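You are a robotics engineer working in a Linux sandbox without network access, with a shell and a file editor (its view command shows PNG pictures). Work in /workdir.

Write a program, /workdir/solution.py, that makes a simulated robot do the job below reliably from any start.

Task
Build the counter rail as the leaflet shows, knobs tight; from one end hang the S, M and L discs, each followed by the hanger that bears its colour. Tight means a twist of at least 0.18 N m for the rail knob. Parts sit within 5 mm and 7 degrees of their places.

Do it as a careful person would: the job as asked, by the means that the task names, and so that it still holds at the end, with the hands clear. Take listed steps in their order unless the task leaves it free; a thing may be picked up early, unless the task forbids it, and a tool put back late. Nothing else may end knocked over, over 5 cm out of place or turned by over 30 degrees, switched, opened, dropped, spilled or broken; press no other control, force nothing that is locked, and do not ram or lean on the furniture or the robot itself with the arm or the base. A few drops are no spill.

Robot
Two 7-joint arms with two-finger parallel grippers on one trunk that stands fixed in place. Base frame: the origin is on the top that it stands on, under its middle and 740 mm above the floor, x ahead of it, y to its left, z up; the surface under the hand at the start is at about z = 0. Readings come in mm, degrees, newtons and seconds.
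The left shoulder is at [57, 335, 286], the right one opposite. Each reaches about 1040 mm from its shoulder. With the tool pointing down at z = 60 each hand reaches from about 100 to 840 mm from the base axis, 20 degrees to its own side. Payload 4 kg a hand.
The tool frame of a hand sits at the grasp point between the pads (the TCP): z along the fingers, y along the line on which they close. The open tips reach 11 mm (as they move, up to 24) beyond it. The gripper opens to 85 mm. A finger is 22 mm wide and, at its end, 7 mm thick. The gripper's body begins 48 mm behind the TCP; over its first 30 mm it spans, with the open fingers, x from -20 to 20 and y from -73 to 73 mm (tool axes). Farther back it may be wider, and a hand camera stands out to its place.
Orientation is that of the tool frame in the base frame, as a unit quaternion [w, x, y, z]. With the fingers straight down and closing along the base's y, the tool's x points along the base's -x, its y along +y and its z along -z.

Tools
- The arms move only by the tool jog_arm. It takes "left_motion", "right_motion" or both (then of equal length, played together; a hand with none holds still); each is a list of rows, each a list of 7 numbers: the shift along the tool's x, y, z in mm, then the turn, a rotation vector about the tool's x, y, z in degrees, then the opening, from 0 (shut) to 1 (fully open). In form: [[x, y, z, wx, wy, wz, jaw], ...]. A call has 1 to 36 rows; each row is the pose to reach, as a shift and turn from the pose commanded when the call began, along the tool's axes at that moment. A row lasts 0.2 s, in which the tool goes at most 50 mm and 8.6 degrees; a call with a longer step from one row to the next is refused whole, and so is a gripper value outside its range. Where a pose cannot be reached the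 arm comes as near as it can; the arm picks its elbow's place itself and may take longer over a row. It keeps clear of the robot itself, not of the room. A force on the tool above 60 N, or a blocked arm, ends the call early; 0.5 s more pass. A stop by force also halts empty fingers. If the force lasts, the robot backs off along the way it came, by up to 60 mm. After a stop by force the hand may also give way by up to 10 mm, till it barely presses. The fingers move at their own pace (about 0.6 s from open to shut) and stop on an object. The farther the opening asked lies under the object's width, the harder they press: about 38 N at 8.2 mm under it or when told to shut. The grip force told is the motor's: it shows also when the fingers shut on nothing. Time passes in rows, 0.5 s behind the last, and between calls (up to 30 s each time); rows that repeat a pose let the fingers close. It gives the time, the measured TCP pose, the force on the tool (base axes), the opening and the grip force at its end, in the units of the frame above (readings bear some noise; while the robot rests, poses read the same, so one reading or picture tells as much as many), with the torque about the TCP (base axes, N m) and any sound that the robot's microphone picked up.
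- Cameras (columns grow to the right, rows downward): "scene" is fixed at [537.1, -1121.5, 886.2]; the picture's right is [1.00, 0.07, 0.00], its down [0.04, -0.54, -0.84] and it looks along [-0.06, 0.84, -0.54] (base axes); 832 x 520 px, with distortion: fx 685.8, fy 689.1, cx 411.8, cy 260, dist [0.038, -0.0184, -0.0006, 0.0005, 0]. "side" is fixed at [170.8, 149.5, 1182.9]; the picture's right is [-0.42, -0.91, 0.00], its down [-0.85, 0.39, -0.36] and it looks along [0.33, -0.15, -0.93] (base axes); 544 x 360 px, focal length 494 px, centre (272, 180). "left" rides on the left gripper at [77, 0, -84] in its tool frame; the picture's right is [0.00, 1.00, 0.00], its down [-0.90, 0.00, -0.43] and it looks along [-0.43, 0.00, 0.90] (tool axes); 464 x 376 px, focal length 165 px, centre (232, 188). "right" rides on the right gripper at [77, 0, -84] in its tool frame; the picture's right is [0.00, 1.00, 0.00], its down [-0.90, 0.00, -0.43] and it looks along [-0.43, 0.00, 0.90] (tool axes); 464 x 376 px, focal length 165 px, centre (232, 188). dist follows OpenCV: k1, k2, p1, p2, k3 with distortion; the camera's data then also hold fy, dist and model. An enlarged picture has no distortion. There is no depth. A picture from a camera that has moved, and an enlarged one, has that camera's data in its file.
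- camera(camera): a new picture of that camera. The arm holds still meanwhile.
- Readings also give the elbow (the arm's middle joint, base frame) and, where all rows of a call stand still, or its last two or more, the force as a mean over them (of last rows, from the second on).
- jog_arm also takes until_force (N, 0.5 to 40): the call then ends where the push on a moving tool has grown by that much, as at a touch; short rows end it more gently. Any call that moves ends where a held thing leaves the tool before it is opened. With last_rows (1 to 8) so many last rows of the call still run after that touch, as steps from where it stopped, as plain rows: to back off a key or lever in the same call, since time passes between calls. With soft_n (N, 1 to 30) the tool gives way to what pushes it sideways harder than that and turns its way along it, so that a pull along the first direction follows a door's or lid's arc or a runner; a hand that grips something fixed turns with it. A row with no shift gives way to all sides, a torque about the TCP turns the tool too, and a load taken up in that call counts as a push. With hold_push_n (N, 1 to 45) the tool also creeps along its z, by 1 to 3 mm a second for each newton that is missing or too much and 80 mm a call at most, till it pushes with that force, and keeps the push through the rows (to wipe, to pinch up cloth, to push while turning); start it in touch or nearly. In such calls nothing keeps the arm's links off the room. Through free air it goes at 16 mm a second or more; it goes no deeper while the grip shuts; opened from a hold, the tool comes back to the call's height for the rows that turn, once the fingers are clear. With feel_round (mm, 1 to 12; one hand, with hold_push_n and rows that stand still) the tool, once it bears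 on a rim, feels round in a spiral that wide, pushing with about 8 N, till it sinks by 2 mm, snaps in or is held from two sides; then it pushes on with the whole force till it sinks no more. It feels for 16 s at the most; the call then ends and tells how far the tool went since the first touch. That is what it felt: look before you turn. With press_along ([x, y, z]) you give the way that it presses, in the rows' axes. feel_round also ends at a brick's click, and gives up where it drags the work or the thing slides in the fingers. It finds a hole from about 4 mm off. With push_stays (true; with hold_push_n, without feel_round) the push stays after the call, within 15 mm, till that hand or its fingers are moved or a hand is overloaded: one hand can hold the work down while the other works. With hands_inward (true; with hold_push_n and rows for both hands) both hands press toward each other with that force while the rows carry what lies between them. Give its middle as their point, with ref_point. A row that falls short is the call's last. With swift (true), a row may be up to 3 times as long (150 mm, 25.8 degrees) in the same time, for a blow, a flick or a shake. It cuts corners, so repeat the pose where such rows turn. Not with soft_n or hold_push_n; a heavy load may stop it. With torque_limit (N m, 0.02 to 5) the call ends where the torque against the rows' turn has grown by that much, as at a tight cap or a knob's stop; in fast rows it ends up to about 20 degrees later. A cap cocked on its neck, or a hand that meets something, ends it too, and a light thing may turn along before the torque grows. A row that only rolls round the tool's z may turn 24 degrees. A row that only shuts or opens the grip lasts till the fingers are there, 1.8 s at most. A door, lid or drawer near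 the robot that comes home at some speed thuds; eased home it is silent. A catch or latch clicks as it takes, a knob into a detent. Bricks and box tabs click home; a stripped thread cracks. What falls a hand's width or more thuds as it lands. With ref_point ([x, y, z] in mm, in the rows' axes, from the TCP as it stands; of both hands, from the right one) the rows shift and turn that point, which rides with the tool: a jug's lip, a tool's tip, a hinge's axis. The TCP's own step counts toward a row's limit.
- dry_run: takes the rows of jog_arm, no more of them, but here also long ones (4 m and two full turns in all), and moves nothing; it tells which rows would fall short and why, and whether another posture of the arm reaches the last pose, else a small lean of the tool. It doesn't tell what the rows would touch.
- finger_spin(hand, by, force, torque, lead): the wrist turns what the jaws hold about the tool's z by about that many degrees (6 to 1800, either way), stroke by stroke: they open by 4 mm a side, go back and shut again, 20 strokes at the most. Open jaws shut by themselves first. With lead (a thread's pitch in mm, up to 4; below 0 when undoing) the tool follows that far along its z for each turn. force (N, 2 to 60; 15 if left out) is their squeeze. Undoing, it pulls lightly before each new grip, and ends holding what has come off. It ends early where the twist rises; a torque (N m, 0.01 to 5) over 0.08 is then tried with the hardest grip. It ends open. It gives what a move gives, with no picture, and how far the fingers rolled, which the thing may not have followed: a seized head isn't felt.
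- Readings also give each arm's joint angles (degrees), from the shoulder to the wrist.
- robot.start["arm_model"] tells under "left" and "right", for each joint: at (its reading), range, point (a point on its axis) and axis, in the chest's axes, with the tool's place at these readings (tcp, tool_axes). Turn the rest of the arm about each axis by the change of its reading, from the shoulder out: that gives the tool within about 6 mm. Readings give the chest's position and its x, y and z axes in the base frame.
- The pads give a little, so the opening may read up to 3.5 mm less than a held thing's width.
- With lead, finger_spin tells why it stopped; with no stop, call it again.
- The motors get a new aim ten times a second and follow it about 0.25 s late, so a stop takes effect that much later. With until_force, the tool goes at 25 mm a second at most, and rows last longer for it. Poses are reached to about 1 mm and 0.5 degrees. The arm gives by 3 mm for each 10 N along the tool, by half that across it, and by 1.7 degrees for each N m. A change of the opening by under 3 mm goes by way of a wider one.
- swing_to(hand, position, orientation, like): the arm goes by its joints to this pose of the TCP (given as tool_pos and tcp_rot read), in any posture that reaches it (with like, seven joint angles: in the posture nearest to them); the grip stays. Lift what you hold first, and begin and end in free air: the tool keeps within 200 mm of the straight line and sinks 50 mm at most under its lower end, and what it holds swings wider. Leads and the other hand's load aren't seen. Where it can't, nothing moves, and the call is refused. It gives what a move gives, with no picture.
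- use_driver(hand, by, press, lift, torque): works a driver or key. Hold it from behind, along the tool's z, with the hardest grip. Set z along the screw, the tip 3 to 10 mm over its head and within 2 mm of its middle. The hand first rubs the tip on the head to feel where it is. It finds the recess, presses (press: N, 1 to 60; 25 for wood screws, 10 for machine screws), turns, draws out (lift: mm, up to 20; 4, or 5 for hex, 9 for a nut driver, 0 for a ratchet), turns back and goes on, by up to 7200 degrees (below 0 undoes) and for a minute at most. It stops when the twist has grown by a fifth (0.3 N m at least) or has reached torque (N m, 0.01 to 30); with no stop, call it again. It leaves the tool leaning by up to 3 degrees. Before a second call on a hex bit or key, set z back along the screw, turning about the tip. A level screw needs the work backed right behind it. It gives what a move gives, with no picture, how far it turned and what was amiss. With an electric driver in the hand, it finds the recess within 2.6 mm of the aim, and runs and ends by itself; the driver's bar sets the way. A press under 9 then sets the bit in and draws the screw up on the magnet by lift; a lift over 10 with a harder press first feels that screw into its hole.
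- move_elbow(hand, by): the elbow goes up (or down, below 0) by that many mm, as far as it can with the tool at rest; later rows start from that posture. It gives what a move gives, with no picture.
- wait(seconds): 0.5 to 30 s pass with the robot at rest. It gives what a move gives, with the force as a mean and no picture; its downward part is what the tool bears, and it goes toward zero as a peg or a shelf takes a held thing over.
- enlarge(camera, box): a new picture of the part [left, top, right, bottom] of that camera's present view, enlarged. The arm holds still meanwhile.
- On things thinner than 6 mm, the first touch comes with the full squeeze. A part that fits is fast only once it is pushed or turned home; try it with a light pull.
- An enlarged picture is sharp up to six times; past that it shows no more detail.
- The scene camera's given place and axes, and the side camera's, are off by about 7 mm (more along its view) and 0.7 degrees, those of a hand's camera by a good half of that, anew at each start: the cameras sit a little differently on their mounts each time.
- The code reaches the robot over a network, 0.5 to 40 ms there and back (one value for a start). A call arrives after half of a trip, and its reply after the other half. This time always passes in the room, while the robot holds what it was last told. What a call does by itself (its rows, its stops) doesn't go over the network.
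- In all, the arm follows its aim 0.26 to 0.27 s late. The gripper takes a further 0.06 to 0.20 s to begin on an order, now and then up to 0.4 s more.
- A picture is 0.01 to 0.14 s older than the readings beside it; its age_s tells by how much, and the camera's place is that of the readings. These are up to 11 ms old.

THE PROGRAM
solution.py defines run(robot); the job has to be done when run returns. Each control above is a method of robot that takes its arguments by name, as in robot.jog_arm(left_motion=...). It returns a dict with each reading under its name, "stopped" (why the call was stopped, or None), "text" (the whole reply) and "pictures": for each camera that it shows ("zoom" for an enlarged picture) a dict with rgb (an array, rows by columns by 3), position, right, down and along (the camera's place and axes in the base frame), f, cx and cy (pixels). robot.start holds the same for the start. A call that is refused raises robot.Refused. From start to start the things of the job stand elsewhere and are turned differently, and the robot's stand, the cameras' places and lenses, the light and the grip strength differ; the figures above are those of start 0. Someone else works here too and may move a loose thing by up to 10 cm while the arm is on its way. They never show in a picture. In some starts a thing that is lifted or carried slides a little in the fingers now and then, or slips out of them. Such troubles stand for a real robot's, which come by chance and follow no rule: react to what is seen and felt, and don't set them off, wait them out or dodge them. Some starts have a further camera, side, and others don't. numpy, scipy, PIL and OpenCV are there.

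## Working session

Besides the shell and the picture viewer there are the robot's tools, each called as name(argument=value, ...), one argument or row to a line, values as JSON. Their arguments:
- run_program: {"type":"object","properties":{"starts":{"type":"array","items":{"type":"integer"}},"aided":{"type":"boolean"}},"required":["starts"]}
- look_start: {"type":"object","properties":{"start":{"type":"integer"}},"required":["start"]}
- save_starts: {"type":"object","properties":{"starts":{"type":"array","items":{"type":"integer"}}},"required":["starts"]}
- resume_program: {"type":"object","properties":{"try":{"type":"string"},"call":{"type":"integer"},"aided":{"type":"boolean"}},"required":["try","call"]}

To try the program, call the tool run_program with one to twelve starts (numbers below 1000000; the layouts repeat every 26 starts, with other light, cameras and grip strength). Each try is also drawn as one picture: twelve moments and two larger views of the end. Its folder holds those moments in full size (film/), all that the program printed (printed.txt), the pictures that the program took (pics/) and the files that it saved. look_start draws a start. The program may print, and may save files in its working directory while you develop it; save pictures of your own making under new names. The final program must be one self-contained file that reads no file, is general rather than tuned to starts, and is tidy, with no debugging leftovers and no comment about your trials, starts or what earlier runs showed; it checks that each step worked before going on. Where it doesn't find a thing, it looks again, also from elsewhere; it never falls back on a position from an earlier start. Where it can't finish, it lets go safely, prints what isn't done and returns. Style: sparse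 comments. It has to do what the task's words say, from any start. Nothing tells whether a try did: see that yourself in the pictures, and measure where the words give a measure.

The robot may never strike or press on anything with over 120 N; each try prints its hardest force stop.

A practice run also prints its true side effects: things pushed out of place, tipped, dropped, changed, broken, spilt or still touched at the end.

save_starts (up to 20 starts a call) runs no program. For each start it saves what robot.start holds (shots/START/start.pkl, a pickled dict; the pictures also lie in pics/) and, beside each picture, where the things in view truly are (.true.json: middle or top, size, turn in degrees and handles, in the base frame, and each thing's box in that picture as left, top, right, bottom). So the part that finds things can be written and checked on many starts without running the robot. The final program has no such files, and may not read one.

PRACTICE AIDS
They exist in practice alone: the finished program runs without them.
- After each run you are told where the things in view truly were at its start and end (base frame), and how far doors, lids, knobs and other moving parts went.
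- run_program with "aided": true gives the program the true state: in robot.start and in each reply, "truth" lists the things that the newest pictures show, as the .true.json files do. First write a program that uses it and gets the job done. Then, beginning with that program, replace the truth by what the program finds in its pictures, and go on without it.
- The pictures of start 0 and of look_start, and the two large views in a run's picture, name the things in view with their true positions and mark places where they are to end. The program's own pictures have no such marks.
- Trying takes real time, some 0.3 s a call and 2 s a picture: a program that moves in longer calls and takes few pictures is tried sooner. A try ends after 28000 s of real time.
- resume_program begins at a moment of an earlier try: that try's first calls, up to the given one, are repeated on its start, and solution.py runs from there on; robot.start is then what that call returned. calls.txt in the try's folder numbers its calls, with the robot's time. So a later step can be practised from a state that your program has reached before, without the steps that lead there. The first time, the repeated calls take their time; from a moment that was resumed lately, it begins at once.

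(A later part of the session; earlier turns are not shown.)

```bash
cd /workdir && cat src/c_hand.py src/d_parts.py
```

```text
# Hands

CAMERA = shift(77, 0, -84) @ turn(y=-25.5) @ turn(z=90)
FOCAL, UPPER_ARM, FOREARM, WRIST, REACH = 165.3, 420, 314, 309.5, 708


class Hand:
    def __init__(self, robot, name, readings):
        self.robot, self.name, self.readings = robot, name, readings
        self.side = 1 if name == 'left' else -1
        self.shoulder = np.array(readings['chest position']) + [60, 330 * self.side, 0]
        self.aim, self.jaw, self.posture = self.pose(), 85.0, self.read('joint angles')
        self.mount, self.other, self.holds = np.eye(4), None, None
        grey_palm = readings['pictures'][name]['rgb'][325:372, 195:270].mean((0, 1))
        self.balance = grey_palm.mean() / grey_palm

    def read(self, what):
        return np.array(self.readings[f'{self.name}_{what}'], float)

    def pose(self):
        T = shift(*self.read('tool_pos'))
        T[:3, :3] = Rotation.from_quat(np.roll(self.read('tcp_rot'), -1)).as_matrix()
        return T

    def call(self, control, **arguments):
        try:
            reply = getattr(self.robot, control)(**arguments)
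        except self.robot.Refused as refusal:
            raise Trouble(f'{control} was refused: {refusal}')
        self.readings.update(reply)
        return reply

    def bearing(self, T):
        x, y, _ = T[:3, 3] - self.shoulder
        return np.degrees(np.arctan2(y, x))

    def strain(self, T):
        """How awkward the pose is with the elbow up; infinite where it is out of reach."""
        arm = apply(T, [0, 0, -WRIST]) - self.shoulder
        length, way = norm(arm), unit(arm)
        if not 250 < length < REACH + 0.1 or norm((self.drawn_in(T) - T)[:3, 3]) > 5:
            return np.inf
        along = (length ** 2 + UPPER_ARM ** 2 - FOREARM ** 2) / (2 * length)
        forearm = arm - along * way - np.sqrt(UPPER_ARM ** 2 - along ** 2) * unit(UP - way * way[2])
        bend = angle(forearm, T[:3, 2])
        roll = abs(wrap(heading(T @ turn(y=180)) - self.bearing(T) - 180))
        return np.inf if bend > 117 or roll > 168 else 0.05 * roll + max(roll - 130, 0) + max(bend - 100, 0)

    def drawn_in(self, T):
        """T, moved level until it is in reach and clear of the other arm's shoulder."""
        arm, off = apply(T, [0, 0, -WRIST]) - self.shoulder, apply(T, [0, 0, -60]) - self.other.shoulder
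        excess = norm(arm[:2]) - np.sqrt(max(REACH ** 2 - arm[2] ** 2, 0))
        lack = np.interp(off[2], [-85, 0], [127, 137]) - norm(off[:2])
        return shift(*unit(off[:2]) * max(lack, 0) - unit(arm[:2]) * max(excess, 0)) @ T

    def path(self, start, goal, speed=None, spin=38):
        """Poses 0.2 s apart; the hand rolls the way round that the wrist has room for."""
        speed = speed or (110 if self.holds else 180)
        yaw0, yaw1 = heading(start @ turn(y=180)), heading(goal @ turn(y=180))
        roll = -self.side * self.read('joint angles')[6] - wrap(self.bearing(goal) - self.bearing(self.aim))
        yaw = wrap(yaw1 - yaw0)
        if abs(yaw) > 15:
            yaw = min(yaw + np.array([0, -360, 360]), key=lambda d: abs(d) + 100 * max(0, abs(roll + d) - 176))
        lean0, lean1 = turn(z=-yaw0) @ start, turn(z=-yaw1) @ goal
        lean = between(lean0, lean1)[3:]
        way = goal[:3, 3] - start[:3, 3]
        rows = int(np.ceil(5 * max(norm(way) / speed, (norm(lean) + abs(yaw)) / spin, 0.1)))
        return [placed(turn(z=yaw0 + yaw * t) @ turn(*lean * t) @ lean0, start[:3, 3] + way * t)
                for t in np.arange(1, rows + 1) / rows]

    def play(self, poses, **options):
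        """Runs through the poses; tells whether a touch ended that early."""
        while poses:
            part, poses = poses[:21], poses[21:]
            rows = [[*between(np.eye(4), inv(self.aim) @ T).tolist(), self.jaw / 85] for T in part]
            reply = self.call('jog_arm', **{f'{self.name}_motion': rows}, **options)
            start, self.aim, now = self.aim, part[-1], self.pose()
            short = 'out of reach' in reply['text']
            touched = 'as much as was asked' in (reply['stopped'] or '')
            if touched:
                line = [nudged(A, between(A, B) * t) for A, B in zip([start] + part, part) for t in np.linspace(0, 1, 9)]
                self.aim = min(line, key=lambda T: norm(between(T, now) * [1, 1, 1, 2, 2, 2]))
            elif short or reply['stopped'] or 'hold_push_n' in options:
                self.aim = now
            if self.holds and abs(self.read('gripper_width') - self.holds) > 0.3 * self.holds + 0.8:
                raise Trouble('the part slipped in the fingers')
            if short or (reply['stopped'] and not touched):
                raise Trouble(reply['stopped'] or next(line for line in reply['text'].splitlines() if 'out of reach' in line))
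            if touched:
                return True
        return False

    def move(self, goal, speed=None, spin=38, **options):
        return self.play(self.path(self.aim, goal, speed, spin), **options)

    def travel(self, goal):
        """A move through free air, kept within reach on the way."""
        self.play([self.drawn_in(T) for T in self.path(self.aim, goal)])

    def touch(self, goal, force, speed=12):
        return self.move(goal, speed, 10, until_force=force)

    def rest(self):
        self.play([self.aim] * 2)

    def swing(self, goal, like=None):
        """Goes by the joints. Going to the aim itself undoes the drift that stops leave between it and the robot's."""
        like = self.read('joint angles') if like is None else like
        quaternion = np.roll(Rotation.from_matrix(goal[:3, :3]).as_quat(), 1)
        self.call('swing_to', hand=self.name, position=goal[:3, 3].tolist(), orientation=quaternion.tolist(), like=like.tolist())
        self.aim = goal

    def open(self, width):
        self.holds, self.jaw = None, min(width, 85)
        self.play([self.aim] * 4)

    def grip(self, width):
        self.jaw = 0.0
        self.play([self.aim] * 5)
        if abs(self.read('gripper_width') - width) > 0.12 * width + 1:
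            raise Trouble(f'the fingers closed to {self.read("gripper_width")} mm, not to {width}')
        self.holds = width

    def faces(self, point):
        x, y, z = apply(inv(self.pose() @ CAMERA), point)
        return abs(x) < 1.45 * z and abs(y) < 1.15 * z

    def look(self, point=None, size=None):
        """A picture, enlarged to show `size` mm round the point if that is given."""
        if point is None:
            picture = self.call('camera', camera=self.name)['pictures'][self.name]
        else:
            x, y, z = apply(inv(self.pose() @ CAMERA @ self.mount), point)
            z = max(z, 20)
            half = np.clip(FOCAL * size / z / 2, 31.4, 187) * np.array([464 / 376, 1])
            middle = np.clip(np.array([232, 188]) + FOCAL * np.array([x, y]) / z, half, [464, 376] - half)
            picture = self.call('enlarge', camera=self.name, box=[*(middle - half).tolist(), *(middle + half).tolist()])['pictures']['zoom']
        return View(picture, (self, self.other), self)


# Parts

Grasp = collections.namedtuple('Grasp', 'tool width gap cost')


def pinches(frame, width, room, depth, leans=(0,), cost=0):
    """Grasps that close along the frame's y and come in along its z, leaned about y; the tips pass its origin by `depth`."""
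    return [Grasp(frame @ turn(y=lean) @ turn(z=flip) @ shift(z=depth - fingertips(width)), width, min(width + room, 85), cost + abs(lean))
            for lean in leans for flip in (0, 180)]


def block(low, high, step=7):
    return grid(*[np.linspace(a, b, int((b - a) / step) + 2) for a, b in zip(low, high)])


class Part:
    """`grasps` serve for mounting, `spare` only for picking up. Heights are above the table: `stowed` in the kit,
    `seated` on the rail. `turns` are the yaws that look alike."""
    turns, swings, spare, holder, sure = (0, 180), (-16, -7, 7, 16), [], np.zeros((0, 3)), 0.3

    def __init__(self, name, station):
        self.name, self.station = name, station
        self.pose = self.hand = self.held = self.grasp = None

    def approach(self):
        """The way to the seat, as poses relative to it."""
        return [shift(z=self.entry)]


class Upright(Part):
    shape, turns, sure = UPRIGHT, (0, 90, 180, 270), 0.45
    stowed, seated, lift, entry, push, play = 191, 195, 40, 38, 10, 3
    holder = block((-18, -18, -180), (18, 18, -155))
    grasps = (pinches(shift(z=-15) @ down(0), 16, 26, 14.5) + pinches(shift(z=-30) @ down(0), 16, 20, 8, (15, 30), 10)
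              + pinches(shift(z=-45) @ down(0), 16, 20, -1, (45, 55), 10))


class Bar(Part):
    shape, sure = BAR, 0.45
    stowed, seated, lift, entry, push, play = 29, 205, 36, 38, 4, 3
    holder = np.vstack([block((x - 7, -24, -18), (x + 7, 24, -4)) for x in (-97, 97)])
    grasps = sum((pinches(shift(x) @ down(0), 8, 26, depth, (0, -20, 20), x + 14 - depth) for x in (0, 35) for depth in (14, 9, 5)), [])


class Knob(Part):
    shape, turns, swings = KNOB, range(0, 360, 20), ()
    stowed, seated, lift, entry, push, play = 25, 229, 30, 19, 4, 8.5
    grasps = pinches(down(0), 27.6, 20, 9)
    spare = pinches(down(0), 27.6, 20, 8, (8, 16, 24, 32, 40))


class Disc(Part):
    stowed, seated, lift, entry, push, play = 48, 202, 50, 60, 4, 8
    holder = block((-10, -26, -37), (10, 26, -15))
    grasps = sum((pinches(turn(x=a) @ shift(z=23) @ down(90), 4, 17, 13.5, cost=abs(a)) for a in (0, 6, 12, 20, 30, 40)), [])

    def __init__(self, colour):
        super().__init__(f'{colour} disc', None)
        self.colour, self.shape = colour, disc_shape(colour)


class Hanger(Part):
    turns, sure = (0,), 0.47
    stowed, seated, lift, entry, push, play = 138.5, 191.5, 70, 13.5, 3, 3
    holder = np.vstack([block((-11, y - 8, -127), (11, y + 8, -75)) for y in (-80, 80)])
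    grasps = pinches(shift(0, 22.6, 7) @ turn(x=-26) @ down(90), 6, 15, 13.5, (0, -15, 15))

    def __init__(self, colour, span, station):
        super().__init__(f'{colour} hanger', station)
        self.shape = hanger_shape(colour, span)

    def approach(self):
        """The hanger's arm dives under the bar, then the hook swings over it."""
        way = ((45, 208, 0), (90, 203, 20), (92, 170, 35), (52, 126, 38), (19, 82, 35), (3.8, 54.5, 30), (-1, 32.3, 25), (0, 17.5, 12), (0, self.entry, 0))
        return [shift(0, y, z) @ turn(x=tilt) for y, z, tilt in way]


LETTERS = {'S': [(6.5, 28), (0, 31), (-7.5, 26), (-4, 22.5), (4, 21), (7.5, 17), (0, 12), (-7.5, 15)],
           'M': [(-8, 12), (-8, 31), (0, 18.5), (8, 31), (8, 12)], 'L': [(-6.5, 31), (-6.5, 12.3), (8, 12.3)]}


def letter_merits(disc, views):
    """For each letter, how much its strokes stand out from the disc's colour."""
    merits = dict.fromkeys(LETTERS, 0)
    for view in views:
        eye = unit(apply(inv(disc.pose), view.frame()[:3, 3]))
        for letter, strokes in LETTERS.items():
            points = [apply(disc.pose, np.c_[np.full(len(p), 2), p] * [np.sign(eye[0]), np.sign(eye[0]), 1])
                      for p in (grid(range(-12, 13, 2), range(12, 34, 2)), dense(strokes, 1))]
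            if view.sees(points[0]).all():
                face, stroke = (sample(view.ink(disc.colour), view.project(p[None])).mean() for p in points)
                merits[letter] += abs(eye[0]) * face * (face - stroke)
    return merits


# Room

BOARD, FOOT_TOP = 11, 41
FOOT_BLOCK = block((-220, -55, FOOT_TOP - 14), (220, 55, FOOT_TOP), 14)
LEAFLET = np.array([(x, 140 + z / 2, z) for x, z in grid(range(-290, 291, 20), range(0, 271, 15))])


class Room:
    """What a hand has to keep clear of."""

    def __init__(self, foot, points):
        self.to_foot, self.points, self.tree = inv(foot), points, cKDTree(points)

    def ground(self, points):
        x, y, _ = apply(self.to_foot, points).T
        return np.where((abs(x) < 220) & (abs(y) < 55), FOOT_TOP, BOARD * ((abs(x) < 420) & (abs(y + 20) < 160))) - self.to_foot[2, 3]

    def free(self, tool, jaw, margin, load=None):
        boxes = gripper(jaw)
        near = apply(inv(tool), self.points[self.tree.query_ball_point(apply(tool, [0, 0, -150]), 200 + margin)])[:, None]
        lowest = apply(tool, corners(boxes))
        if ((near > boxes[:, 0] - margin) & (near < boxes[:, 1] + margin)).all(2).any():
            return False
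        if load is not None:
            lowest = np.vstack([lowest, apply(tool, load)])
            if np.isfinite(self.tree.query(apply(tool, load), distance_upper_bound=margin)[0]).any():
                return False
        return (lowest[:, 2] - self.ground(lowest)).min() >= margin
```

```bash
cd /workdir && cat src/e_job.py
```

```text
# The job

RIGHT_STANDS = [shift(-200, -60, 320) @ down(60), shift(-200, -40, 320) @ turn(x=-20) @ down(170), shift(-160, -60, 320) @ down(260)]
POST = shift(-330, -340, 400) @ turn(z=25) @ turn(y=-60) @ down(180)
LEFT_STANDS = [shift(x, y, 345) @ down(90) for x, y in ((360, 60), (200, -30), (0, 80), (-180, -30), (-360, 40))]
LEFT_SLANTS = [shift(-100, 0, 320) @ turn(y=-22) @ down(20), shift(60, 0, 320) @ turn(x=-22) @ down(190)]
INKS = ('blue', 'green', 'red', 'yellow', 'dark', 'metal', 'plumb')
HOVER = 70


class Job:
    def __init__(self, robot):
        self.readings = dict(robot.start)
        self.hands = self.left, self.right = [Hand(robot, name, self.readings) for name in ('left', 'right')]
        self.left.other, self.right.other = self.right, self.left
        self.uprights, self.knobs = ([kind(f'{side} {kind.__name__.lower()}', x) for side, x in zip(('first', 'second'), SOCKETS)] for kind in (Upright, Knob))
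        self.bar = Bar('bar', 0)
        self.discs = [Disc(colour) for colour in ('yellow', 'green', 'red')]
        self.parts = [*self.uprights, self.bar, *self.knobs, *self.discs]
        self.foot, self.fixtures, self.tight = None, None, set()

    # Finding things

    def find_foot(self):
        """Finds the foot and calibrates the hand cameras on it; gives the views of the kit taken on the way."""
        owners = {hand.name: hand for hand in self.hands}
        views = [View(picture, self.hands, owners.get(name)) for name, picture in self.readings['pictures'].items()]
        for hand in self.hands:
            hand.travel(placed(hand.aim, [*hand.aim[:2, 3], 345]))
        for attempt in range(3):
            foot = Survey(views, shift(550) @ turn(z=90), ['wood']).search(FOOT, 0)[0][0]
            foot = foot @ turn(z=180 * (foot[:2, 1] @ foot[:2, 3] > 0))
            sockets, kit = [], []
            for hand, stand in [(self.right, T) for T in RIGHT_STANDS + [POST]] + [(self.left, T) for T in LEFT_STANDS + LEFT_SLANTS]:
                hand.travel(foot @ shift(y=-15 * attempt) @ stand)
                hand.rest()
                kit += self.overview(hand)
                if abs(stand[0, 3]) < 350:
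                    sockets += [hand.look(apply(foot, point), size + 30 * attempt) for point, size in FOOT.close_ups]
            try:
                self.foot = calibrate(self.hands, foot, sockets)
                return kit
            except Trouble:
                views += kit
                self.left.travel(foot @ LEFT_STANDS[0])
        raise Trouble('the foot was not found')

    def overview(self, hand):
        return [hand.look(), hand.look(apply(hand.pose(), [0, 0, 320]), 520)]

    def seek(self, survey, part, height=None):
        """Sets the part's pose to its best match in the survey, and tells whether that is good enough."""
        views, spread = survey.views[1::2], (6, 6, 6, 6, 6, 10) if height is None else (6, 6, 2, 2, 2, 10)
        yaws = (0, 30, 60) if isinstance(part, Upright) else (0, 180) if isinstance(part, Hanger) else (0,)
        trials = [(*fit(part.shape, [guess @ turn(z=yaw) for yaw in yaws], views, spread), merit) for guess, merit in survey.search(part.shape, height)]
        trials = sorted(trials, key=lambda trial: -trial[1] ** 2 * trial[2])[:3]
        trials = [(*fit(part.shape, scattered(pose, np.array(spread) / 1.5, 5), views, spread), merit) for pose, _, merit in trials]
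        pose, score, _ = max(trials, key=lambda trial: trial[1] ** 2 * trial[2])
        note('seek', part, pose, score)
        if score > part.sure - 0.03:
            part.pose = pose
            survey.erase(part.shape, pose)
        return part.pose is not None

    def find_kit(self):
        views = self.find_foot()
        self.fixtures = apply(self.foot, np.vstack([FOOT_BLOCK, LEAFLET]))
        survey = Survey(views, self.foot, INKS)
        survey.erase(FOOT, self.foot)
        for part in [self.bar, *self.uprights, *self.knobs, *self.discs]:
            self.seek(survey, part, part.stowed)
        if any(disc.pose is None for disc in self.discs):
            self.resurvey()
        views += [self.right.look(disc.pose[:3, 3], 125) for disc in self.discs]
        merits = {disc: letter_merits(disc, views) for disc in self.discs}
        order = max(itertools.permutations(self.discs), key=lambda discs: sum(merits[disc][letter] for disc, letter in zip(discs, 'SML')))
        note('letters', None, str([(disc.colour, [round(float(m), 2) for m in merits[disc].values()]) for disc in order]))
        hangers = [Hanger(disc.colour, span, x) for disc, span, x in zip(order, (107, 122, 137), NOTCHES[1::2])]
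        for disc, hanger, x in zip(order, hangers, NOTCHES[::2]):
            disc.station = x
            self.seek(survey, hanger, hanger.stowed)
        self.parts[-3:] = [*order, *hangers]
        for pair in (self.uprights, self.knobs):
            if all(part.pose is not None for part in pair):
                pair[0].pose, pair[1].pose = sorted((part.pose for part in pair), key=lambda T: (inv(self.foot) @ T)[0, 3])
        self.fixtures = np.vstack([self.fixtures] + [apply(part.pose, part.holder) for part in self.parts if part.pose is not None])

    def resurvey(self):
        """Looks over the whole table again, and seeks each part that is not where it was."""
        views = self.overview(self.right)
        for stand in LEFT_STANDS + LEFT_SLANTS:
            self.go(self.left, self.foot @ stand)
            self.left.rest()
            views += self.overview(self.left)
        survey = Survey(views, self.foot, INKS)
        survey.erase(FOOT, self.foot)
        for part in self.parts:
            if part.pose is not None:
                pose, score = fit(part.shape, [part.pose], views[1::2], (2, 2, 2, 2, 2, 2))
                note('still', part, pose, score)
                if score > part.sure - 0.05:
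                    survey.erase(part.shape, part.pose)
                else:
                    part.pose = None
        for part in self.parts:
            if part.pose is None:
                self.seek(survey, part)

    def vantage(self, hand, point, azimuth):
        """A free pose from which the hand's camera sees the point from about that side, or None."""
        options, room = [], self.room(hand)
        for distance, slant, aside, lean, yaw in itertools.product((230, 320, 420), (40, 25), (0, -35, 35), (0, 20, 40), range(0, 360, 45)):
            side = turn(z=azimuth + aside)
            eye, tool = point + distance * (side @ turn(y=slant))[:3, 2], side @ turn(y=lean) @ down(yaw)
            tool = placed(tool, eye - apply(tool, CAMERA[:3, 3]))
            x, y, z = apply(inv(tool @ CAMERA), point)
            if abs(x) < 0.8 * z and -0.8 * z < y < 0.1 * z:
                options.append((distance / 5 - slant + abs(aside) / 2 + lean / 3 + hand.strain(tool), tool))
        options.sort(key=lambda option: option[0])
        return next((tool for cost, tool in options if cost < np.inf and all(room.free(shift(z=up) @ tool, 85, 25) for up in (0, 70, 140))), None)

    def close_views(self, part, hands=None):
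        spots = [(apply(part.pose, point), size) for point, size in part.shape.close_ups]
        return [hand.look(point, size) for hand in hands or self.hands for point, size in spots if hand.faces(point)]

    def spot(self, part, spread=(4, 4, 1.5, 3, 3, 5), hands=None, count=5):
        """Measures a part that lies free; gives how far it is from where it was thought to be."""
        views = self.close_views(part, hands)
        pose, score = fit(part.shape, scattered(part.pose, spread, count), views, spread) if views else (None, 0)
        note('spot', part, pose, score, views)
        if score < part.sure:
            part.pose = None
            raise Missing(f'the {part.name} is not where it was')
        moved, part.pose = norm(pose[:3, 3] - part.pose[:3, 3]), pose
        return moved

    def feel(self, part):
        """Measures how the part sits in the fingers, where it may have slid or swung."""
        hand = part.hand
        hand.rest()
        tool, spread = hand.pose(), (4, 0.7, 4, 0.7, 5 if part.swings else 0.1, 1)
        part.pose = tool @ part.held
        views = self.close_views(part)
        slides = [shift(z=-fall) @ part.pose for fall in (7, 14, 22, 30)]
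        slides = [T - np.outer([*tool[:3, 1], 0], [0, 0, 0, tool[:3, 1] @ (T - part.pose)[:3, 3]]) for T in slides]
        swings = [tool @ turn(y=swing) @ inv(tool) @ T for T in (part.pose, slides[0]) for swing in part.swings]
        pose, score = fit(part.shape, [part.pose] + slides + swings, views, spread, tool)
        note('feel', part, pose, score, views)
        if score < part.sure:
            raise Missing(f'the {part.name} is not seen in the hand')
        part.pose, part.held, hand.holds = pose, inv(tool) @ pose, float(hand.read('gripper_width'))

    # Moving about

    def room(self, hand, without=None):
        other = apply(hand.other.aim, np.vstack([block(*box, 14) for box in gripper(hand.other.jaw)]))
        parts = [apply(part.pose, part.shape.points) for part in self.parts if part is not without and part.pose is not None]
        return Room(self.foot, np.vstack([self.fixtures, other] + parts))

    def go(self, hand, goal, jaw=None):
        """Takes the hand to the goal by the lowest clear way: out, up, across and in."""
        part = next((part for part in self.parts if part.hand is hand), None)
        room, load = self.room(hand, part), apply(part.held, part.shape.points[::2]) if part else None
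        width = hand.holds or max(hand.jaw, jaw or 0)

        def clear(start, end, margin):
            return all(room.free(hand.drawn_in(T), width, margin, load) for T in hand.path(start, end, 100, 50))

        def way_out(T):
            asides = [T, T @ shift(z=-110)] + [shift(*self.foot[:3, :2] @ step) @ T for step in (*arc(90, -90, 225, 8), *arc(200, -90, 225, 8))]
            return next((aside for aside in asides if hand.strain(aside) < np.inf and clear(T, aside, 3) and clear(aside, shift(z=260) @ aside, 3)), T)

        first, last = way_out(hand.aim), way_out(goal)
        for height in np.arange(max(first[2, 3], last[2, 3]), 560, 15):
            above = [placed(T, [*T[:2, 3], height]) for T in (first, last)]
            if clear(*above, 30 if part else 22):
                break
        else:
            raise Trouble('there is no clear way')
        for T in (first, *above, last, goal):
            if T is above[1] and jaw:
                hand.jaw = jaw
            if norm(between(hand.aim, hand.drawn_in(T))) > 0.5:
                hand.travel(T)

    def seat(self, part):
        """Where the part belongs, given how the parts under it stand."""
        x, y, yaw = part.station, 0, 0
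        tops = [(inv(self.foot) @ upright.pose)[:2, 3] for upright in self.uprights if upright.pose is not None]
        if part is self.bar:
            (x, y), yaw = np.mean(tops, 0), np.degrees(np.arctan2(*(tops[1] - tops[0])[::-1]))
        elif isinstance(part, Knob):
            x, y = tops[self.knobs.index(part)]
        elif not isinstance(part, Upright):
            bar = inv(self.foot) @ self.bar.pose
            yaw = wrap(2 * heading(bar)) / 2
            x, y, _ = apply(placed(turn(z=yaw), bar[:3, 3]), [x, 0, 0])
        return self.foot @ shift(x, y, part.seated) @ turn(z=yaw)

    def in_place(self, part):
        if part.pose is None or part.hand:
            return False
        seat = self.foot @ shift(part.station, 0, part.seated)
        errors = [between(seat @ turn(z=yaw), part.pose) for yaw in part.turns]
        askew = min(norm(error[3:]) for error in errors)
        return norm(errors[0][:3]) < 4 and (part in self.tight if isinstance(part, Knob) else askew < 5)

    def best_seat(self, part, held, room, margin):
        """Of the seats that look alike, the one that suits the left arm best with the part held so, and its strain."""
        def strain(seat):
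            tools = [seat @ T @ inv(held) for T in (*part.approach()[-5:], shift(z=part.play))]
            total = max(self.left.strain(tool) for tool in tools)
            return total if total < np.inf and room.free(tools[-1], part.grasps[0].width + 10, margin) else np.inf

        return min(((seat, strain(seat)) for seat in (self.seat(part) @ turn(z=yaw) for yaw in part.turns)), key=lambda pair: pair[1])

    # Picking up

    def can_take(self, hand, pose, grasp, room):
        tool = pose @ grasp.tool
        return room.free(tool, grasp.width + 3, -0.5) and all(room.free(tool @ shift(z=-back), grasp.gap, min(back / 8 - 0.5, 3)) for back in (0, 20, 45, HOVER))

    def choose(self, part):
        """The best (hand, pose, grasp) for picking the part up."""
        options = []
        for hand, grasps, extra in ((self.left, part.grasps, 0), (self.left, part.spare, 200)):
            for pose, grasp in itertools.product([part.pose @ turn(z=yaw) for yaw in part.turns], grasps):
                tool = pose @ grasp.tool
                if tool[2, 2] < -0.45:
                    strain = max(hand.strain(tool), hand.strain(hand.drawn_in(tool @ shift(z=-HOVER))))
                    options.append((extra + grasp.cost + strain + 0.3 * angle(tool[:3, 2], -UP), hand, pose, grasp, not extra))
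        rooms, around = {hand: self.room(hand) for hand in self.hands}, self.room(self.left, part)
        for cost, hand, pose, grasp, direct in sorted(options, key=lambda option: option[0]):
            if cost < np.inf and self.can_take(hand, pose, grasp, rooms[hand]):
                if not direct or self.best_seat(part, inv(grasp.tool), around, 1)[1] < np.inf:
                    return hand, pose, grasp
        raise Trouble(f'the {part.name} cannot be reached')

    def pick(self, part):
        for _ in range(5):
            hand, part.pose, grasp = self.choose(part)
            note('choose', part, part.pose @ grasp.tool, grasp.cost)
            self.go(hand, part.pose @ grasp.tool @ shift(z=-HOVER), grasp.gap)
            hand.rest()
            if self.spot(part) > 5:
                continue
            tool = hand.drawn_in(part.pose @ grasp.tool)
            hand.swing(hand.drawn_in(tool @ shift(z=-HOVER)))
            if hand.touch(tool, 8, speed=25):
                if norm(hand.aim[:3, 3] - tool[:3, 3]) > 4:
                    raise Trouble('the fingers met something')
                hand.move(hand.aim @ shift(z=-1))
            if self.spot(part, (1.5, 1.5, 0.3, 0.5, 0.5, 1), [hand], 2) < 2.5:
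                break
            hand.move(hand.drawn_in(hand.aim @ shift(z=-HOVER)), speed=60)
        else:
            raise Trouble(f'the {part.name} does not keep still')
        pose, part.pose = part.pose, None
        hand.grip(grasp.width)
        part.pose, part.hand, part.grasp, part.held = pose, hand, grasp, inv(hand.pose()) @ pose
        part.held[1, 3] = inv(grasp.tool)[1, 3]
        if hand.touch(hand.drawn_in(shift(z=part.lift) @ hand.aim), 12, speed=25):
            raise Trouble(f'the {part.name} is caught')

    def release(self, part, room=14):
        hand, part.hand = part.hand, None
        part.pose = hand.pose() @ part.held
        hand.open(hand.read('gripper_width') + room)
        hand.move(hand.drawn_in(hand.aim @ shift(z=-HOVER)), speed=60)
        hand.rest()

    def put_down(self, part):
        """Sets the part on a free place of the board, near to where it is and well within reach."""
        hand, room = part.hand, self.room(part.hand, part)
        level = placed(part.pose, [0, 0, 0])
        load, bottom = apply(part.held, part.shape.points), apply(level, part.shape.points)[:, 2].min()
        spots = apply(self.foot, grid(range(-360, 361, 20), range(-120, 101, 20), [BOARD - bottom]))
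        for spot in sorted(spots, key=lambda spot: norm(spot - part.pose[:3, 3])):
            tool = placed(level, spot) @ inv(part.held)
            upright_reach = hand.strain(placed(down(hand.bearing(tool) + 180), spot + [0, 0, HOVER + 35])) < np.inf
            if upright_reach and hand.strain(tool) < np.inf and room.tree.query(spot)[0] > 45 and all(room.free(shift(z=up) @ tool, hand.holds + 20, 3, load) for up in (5, 40, 100, 160)):
                self.go(hand, shift(z=30) @ tool)
                hand.touch(shift(z=-6) @ tool, 3, speed=20)
                return self.release(part, 20)
        raise Trouble('there is no free place')

    # Mounting

    def lower(self, part, seat):
        """Lowers the part into its seat by feel, and tries a little to the side where it sticks."""
        hand, rng = self.left, np.random.default_rng(1)
        for attempt, aside in enumerate([(0, 0)] * 2 + [*arc(1.5, 0, 300, 6), *arc(2.8, 30, 330, 6)]):
            twist = rng.choice([-0.3, 0, 0.3]) * (attempt > 1)
            target = seat @ shift(*aside) @ turn(z=twist) @ inv(part.held)
            hand.move(placed(target, [*target[:2, 3], hand.aim[2, 3]]))
            hand.touch(shift(z=-5) @ target, part.push)
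            gap = hand.pose()[2, 3] - target[2, 3]
            note('lower', part, hand.pose() @ part.held, attempt, gap)
            if gap < part.play:
                return
            hand.move(shift(z=7) @ hand.aim, speed=25)
            hand.swing(hand.aim)
            if attempt % 4 == 0:
                self.feel(part)
        raise Trouble(f'the {part.name} does not go in')

    def tighten(self, knob):
        hand = self.left
        for _ in range(2):
            hand.play([hand.aim @ knob.held @ turn(z=-10 * k) @ inv(knob.held) for k in range(1, 16)], hold_push_n=4)
        knob.held = inv(hand.pose()) @ placed(hand.pose() @ knob.held, [*self.seat(knob)[:2, 3], (hand.pose() @ knob.held)[2, 3]])
        for _ in range(6):
            reply = hand.call('finger_spin', hand=hand.name, by=1800, lead=1.0, force=20, torque=0.28)
            hand.aim, hand.holds = hand.pose(), None
            note('spin', knob, hand.aim @ knob.held, reply['text'].splitlines()[-1][-110:])
            if 'rose to the torque asked for' in reply['text']:
                self.tight.add(knob)
                return
        raise Trouble(f'the {knob.name} does not get tight')

    def mount(self, part):
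        hand = self.left
        seat, strain = self.best_seat(part, part.held, self.room(hand, part), -4)
        if isinstance(part, Knob):
            if angle(inv(part.held)[:3, 2], -UP) > 5:
                return self.put_down(part)
            part.held = placed(turn(y=180), part.held[:3, 3])
            seat = placed(turn(z=hand.bearing(seat) - 25), seat[:3, 3])
        elif strain == np.inf:
            raise Trouble('no seat')
        way = [seat @ T for T in part.approach()]
        self.go(hand, way[0] @ inv(part.held))
        if len(way) > 1:
            self.feel(part)
        for pose in way[1:-4]:
            hand.move(pose @ inv(part.held), speed=90, spin=20)
        hand.swing(hand.aim)
        self.feel(part)
        if isinstance(part, Knob):
            part.held = placed(turn(y=180), part.held[:3, 3])
        for pose in way[-4:]:
            if hand.touch(pose @ inv(part.held), 5, speed=20):
                note('touched', part, hand.pose() @ part.held)
        self.lower(part, seat)
        if isinstance(part, Knob):
            self.tighten(part)
        self.release(part)
        self.spot(part, (2, 2, 4, 3, 3, 4))

    def recover(self, part, trouble):
        """Leaves the hands in a state from which the part can be tried again."""
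        for hand in self.hands:
            width = float(hand.read('gripper_width'))
            if part.hand is hand and width > 2 and not isinstance(trouble, Missing):
                hand.holds = width
                continue
            if part.hand is hand:
                part.hand = part.pose = None
            if hand is self.left:
                hand.open(width + 16)
                hand.touch(hand.drawn_in(hand.aim @ shift(z=-HOVER)), 15, speed=25)

    def advance(self, part):
        """One try at the part, from whatever state it is in."""
        if any(other.pose is None for other in self.parts[:self.parts.index(part) + 1]):
            return self.resurvey()
        if not part.hand:
            self.pick(part)
        self.feel(part)
        self.mount(part)

    def build(self):
        self.find_kit()
        tries = collections.Counter()
        while True:
            part = next((part for part in self.parts if not self.in_place(part)), None)
            if part is None:
                break
            tries[part] += 1
            if tries[part] > 8:
                raise Trouble(f'the {part.name} could not be mounted')
            try:
                self.advance(part)
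            except Trouble as trouble:
                print(f'{part.name}: {trouble}')
                self.recover(part, trouble)
        self.go(self.left, self.foot @ LEFT_STANDS[2])


def run(robot):
    job = Job(robot)
    try:
        job.build()
    except Trouble as trouble:
        print(f'Stopped, as {trouble}. Not done:', ', '.join(part.name for part in job.parts if not job.in_place(part)))
```

```bash
cd /workdir && cat dev/trace.py dev/off2.py dev/drop1.py dev/ed.py dev/multi.py dev/show.py dev/sv.py; ls runs | tail -30; df -h /workdir | tail -1
```

```text
import pickle, traceback, time
np.set_printoptions(suppress=True, precision=1, linewidth=220)
LOG, JOB, PICS = [], [], open('pics.bin', 'wb')
_init, _view, _run = Job.__init__, View.__init__, run
def __init(self, robot): _init(self, robot); JOB.append(self)
def __view(self, picture, hands, owner=None):
    _view(self, picture, hands, owner); self.n = len(LOG)
    at = PICS.tell(); pickle.dump(picture['rgb'], PICS); PICS.flush()
    LOG.append(dict(at=at, pic={k: v for k, v in picture.items() if k != 'rgb'}, hand=owner and owner.name, tools={h.name: (h.pose(), float(h.read('gripper_width'))) for h in hands}, t=hands[0].readings['t'], truth=hands[0].readings.get('truth')))
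Job.__init__, View.__init__ = __init, __view
NOTES = []
def note(what, part, *rest):
    job = JOB[0]; out = []
    for r in rest:
        if isinstance(r, np.ndarray) and r.shape == (4, 4): out.append(between(np.eye(4), inv(job.foot) @ r))
        elif isinstance(r, list): out.append(f'pics {r[0].n}-{r[-1].n}' if r else 'no pics')
        elif isinstance(r, (float, np.floating)): out.append(f'{r:.2f}')
        else: out.append(r)
    NOTES.append((what, getattr(part, 'name', None), [[v.n for v in r] if isinstance(r, list) else r for r in rest], len(LOG)))
    print(f"{job.readings['t']:6.0f} {what:7s}", getattr(part, 'name', part), *out)
STATES = []
def state(job):
    return dict(t=job.readings['t'], foot=job.foot, fixtures=job.fixtures, tight=[p.name for p in job.tight],
                parts=[(p.name, p.station, p.pose, p.held, p.hand and p.hand.name, p.grasp and tuple(p.grasp)) for p in job.parts],
                hands=[{k: getattr(h, k) for k in ('aim', 'jaw', 'mount', 'holds', 'balance', 'posture')} for h in job.hands])
_advance = Job.advance
def __advance(self, part):
    STATES.append(pickle.loads(pickle.dumps(state(self)))); return _advance(self, part)
Job.advance = __advance
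def run(robot):
    try: _run(robot)
    except Exception: print(traceback.format_exc())
    finally:
        job = JOB[0]
        pickle.dump(dict(log=LOG, notes=NOTES, states=STATES, foot=job.foot, mounts={h.name: (h.mount, h.balance) for h in job.hands}), open('log.pkl', 'wb'))
        print('END', job.readings['t'], [p.name for p in job.parts if not job.in_place(p)], '\n' * 2500)
import pickle, sys, time
sys.path.insert(0,'/workdir/dev')
from mont import montage,label
for _f in ('a_base','b_shapes','b_sight','b_survey','c_hand','d_parts','e_job'): exec(compile(open(f'/workdir/src/{_f}.py').read(),_f,'exec'))
np.set_printoptions(suppress=True,precision=1,linewidth=220)
class Fake:
    def __init__(s,name): s.name=name; s.mount=np.eye(4); s.balance=np.ones(3); s.T=shift(0,0,3000); s.w=85.
    def pose(s): return s.T
    def read(s,k): return s.T[:3,3] if k=='tool_pos' else s.w
class Log:
        d=pickle.load(open(f'/workdir/runs/{path}/log.pkl','rb')); s.path,s.states=path,d.get('states'); s.log,s.notes,s.F=d['log'],d['notes'],d['foot']
        s.H={n:Fake(n) for n in('left','right')}
        for n,h in s.H.items(): h.mount,h.balance=d['mounts'][n]
    def __getitem__(s,i):
        e=s.log[i]
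        for n,h in s.H.items(): h.T,h.w=e['tools'][n]
        pic=dict(e['pic'])
        if 'at' in e:
            f=open(f'/workdir/runs/{s.path}/pics.bin','rb'); f.seek(e['at']); pic['rgb']=pickle.load(f)
        return View(pic,list(s.H.values()),s.H.get(e['hand']))
    def loc(s,T): return between(np.eye(4),inv(s.F)@T)
    def truth(s,i,name): return [(apply(inv(s.F),t['centre']).round(1),t['yaw'],t['tilt']) for t in s.log[i]['truth'] or [] if name in t['name']]
SH={'upright':UPRIGHT,'bar':BAR,'knob':KNOB,**{c+' disc':disc_shape(c) for c in('yellow','green','red')},**{c+' hanger':hanger_shape(c,w) for c,w in(('yellow',107),('green',122),('red',137))}}
def shape_of(name): return SH.get(name) or SH[name.split()[-1]]
def draw(view,items,text='',reach=0.8):
    im=np.clip(view.rgb(),0,255).astype(np.uint8).copy()
    for shape,pose in items:
        r=view.match(shape,pose,reach)
        for (u,v),q in zip(view.project(r[:,:3]),r):
            good=q[8]*np.exp(-(q[6]/(0.45+0.8*q[7]))**2)>.4
            cv2.circle(im,(int(u*16-8),int(v*16-8)),16,(0,255,255) if good else (255,0,255),-1,cv2.LINE_AA,4)
    return label(im,text)
def note(*a): pass

import random, resource
MORE = [shift(330, 210, 345) @ turn(x=-15) @ down(130), shift(150, 70, 330) @ turn(y=-28) @ down(90), shift(400, -70, 320) @ turn(x=-18, y=-14) @ down(120),
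        shift(20, -110, 320) @ turn(x=-10) @ down(90), shift(-200, 130, 345) @ turn(y=25) @ down(90), shift(-380, -130, 320) @ turn(x=-15) @ down(70)]
BACK = [shift(250, 380, 345) @ down(150), shift(0, 200, 345) @ down(100), shift(-240, 200, 345) @ down(60)]
ARM = {'rows': None}
_play = Hand.play
def __play(self, poses, **options):
    if ARM['rows'] is not None and self.holds and not options:
        if ARM['rows'] < len(poses):
            n, ARM['rows'] = ARM['rows'], None
            rows = [[*between(np.eye(4), inv(self.aim) @ T).tolist(), (0 if k < n else (self.holds + 7) / 85)] for k, T in enumerate(poses[:n + 4])]
            self.call('jog_arm', **{f'{self.name}_motion': rows[-36:]}); self.aim = poses[:n + 4][-1]
            print('FORCED DROP at', between(np.eye(4), inv(JOB[0].foot) @ poses[n])[:3])
            poses = [self.aim] * 6
        else:
            ARM['rows'] -= len(poses)
    return _play(self, poses, **options)
Hand.play = __play
def build(job):
    rng = random.Random(str(job.readings['left_tool_pos']) + str(job.readings['right_tool_pos']))
    job.find_kit(); L = job.left
    early = rng.random() < 0.35
    hangers = job.parts[-3:]
    keep, drop = ([], [*job.uprights, job.bar, job.knobs[0], job.discs[1]]) if early else ([*job.uprights, job.bar], [*job.knobs, *rng.sample(job.discs, 2), hangers[2], hangers[0]])
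    for part in keep:
        for _ in range(3):
            try:
                if not job.in_place(part): job.advance(part)
            except Trouble as t: print(t); job.recover(part, t)
    for part in drop:
        try:
            job.pick(part)
            seat = job.foot @ shift(part.station, 0, part.seated)
            seat = min((seat @ turn(z=y) for y in part.turns), key=lambda s: L.strain(s @ inv(part.held)))
            ARM['rows'] = rng.randint(0, 22)
            job.go(L, seat @ part.approach()[0] @ inv(part.held))
            L.open(60)
        except Trouble as t: print(part.name, t)
        part.hand = part.pose = L.holds = ARM['rows'] = None
        L.open(85)
    note('survey', None, len(LOG))
    job.overview(job.right)
    for stand in LEFT_STANDS + LEFT_SLANTS + MORE + BACK:
        try: job.go(L, job.foot @ stand); L.rest(); job.overview(L)
        except Trouble as t: print('stand', between(np.eye(4), stand)[:3], t)
    seen = {}
    for e in LOG[NOTES[-1][2][0]:]:
        for t in e['truth']: seen[t['name'], tuple(np.round(np.array(t['centre']) / 15))] = t
    for t in seen.values():
        c = apply(inv(job.foot), t['centre'])
        if any(k in t['name'] for k in ('knob', 'disc', 'upright', 'bar', 'hanger')) and not any(p.pose is not None and norm((p.pose[:3, 3] - t['centre'])[:2]) < 5 for p in job.parts):
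            n = len(LOG)
            for azimuth in (45, 135, 225, 315)[:4 if 'knob' in t['name'] or t['tilt'] > 5 else 0]:
                try:
                    T = job.vantage(L, np.array(t['centre'], float), azimuth)
                    if T is None: print('no vantage'); continue
                    job.go(L, T); L.rest(); L.look(np.array(t['centre']), 70 if 'knob' in t['name'] else 130 if 'disc' in t['name'] else 330)
                except Trouble as e: print('vantage', e)
            note('inspect', None, t['name'], c, t['tilt'], n, len(LOG))
    print('RSS', resource.getrusage(0).ru_maxrss // 1024, 'CPU', int(time.process_time()))
Job.build = build
def sub(f,a,b):
    f='/workdir/src/'+f+'.py' if '/' not in f else f
    s=open(f).read(); assert s.count(a)==1,(f,a,s.count(a)); open(f,'w').write(s.replace(a,b))
exec(open('/workdir/dev/off2.py').read())
ims=[]
for run,idx in eval(sys.argv[1]):
    G=Log(run)
    for i in idx: ims.append(draw(G[i],[],f'{run[9:]}:{i}'))
montage(ims,int(sys.argv[2]),'pics/m.png',float(sys.argv[3]))
exec(open('/workdir/dev/off2.py').read())
G=Log(sys.argv[1]); idx=eval(sys.argv[2]); ims=[]
for i in idx:
    items=[(shape_of(n),r[0]) for w,n,r,_ in G.notes if w in('spot','feel') and r[0] is not None and i in r[2]]
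    ims.append(draw(G[i],items[:1],str(i)))
montage(ims,int(sys.argv[3]) if len(sys.argv)>3 else 4,'pics/m.png',float(sys.argv[4]) if len(sys.argv)>4 else 0.75)
exec(open('/workdir/dev/off2.py').read())
G=Log(sys.argv[1]); idx=eval(sys.argv[2]); ims=[]
items=eval(sys.argv[5]) if len(sys.argv)>5 else []
for i in idx: ims.append(draw(G[i],[(s,G.F@p) for s,p in items],str(i)))
montage(ims,int(sys.argv[3]),'pics/m.png',float(sys.argv[4]))
020_start7
020_start8
020_start9
021_start11
021_start2
021_start8
022_start11
023_start11
024_start11
024_start12
024_start13
024_start14
024_start15
024_start16
024_start17
024_start18
024_start19
024_start20
024_start21
024_start22
025_start11
025_start15
025_start16
025_start17
025_start18
025_start19
025_start2
025_start20
025_start21
025_start8
/dev/vda        252G  5.7G   76G   7% /
```

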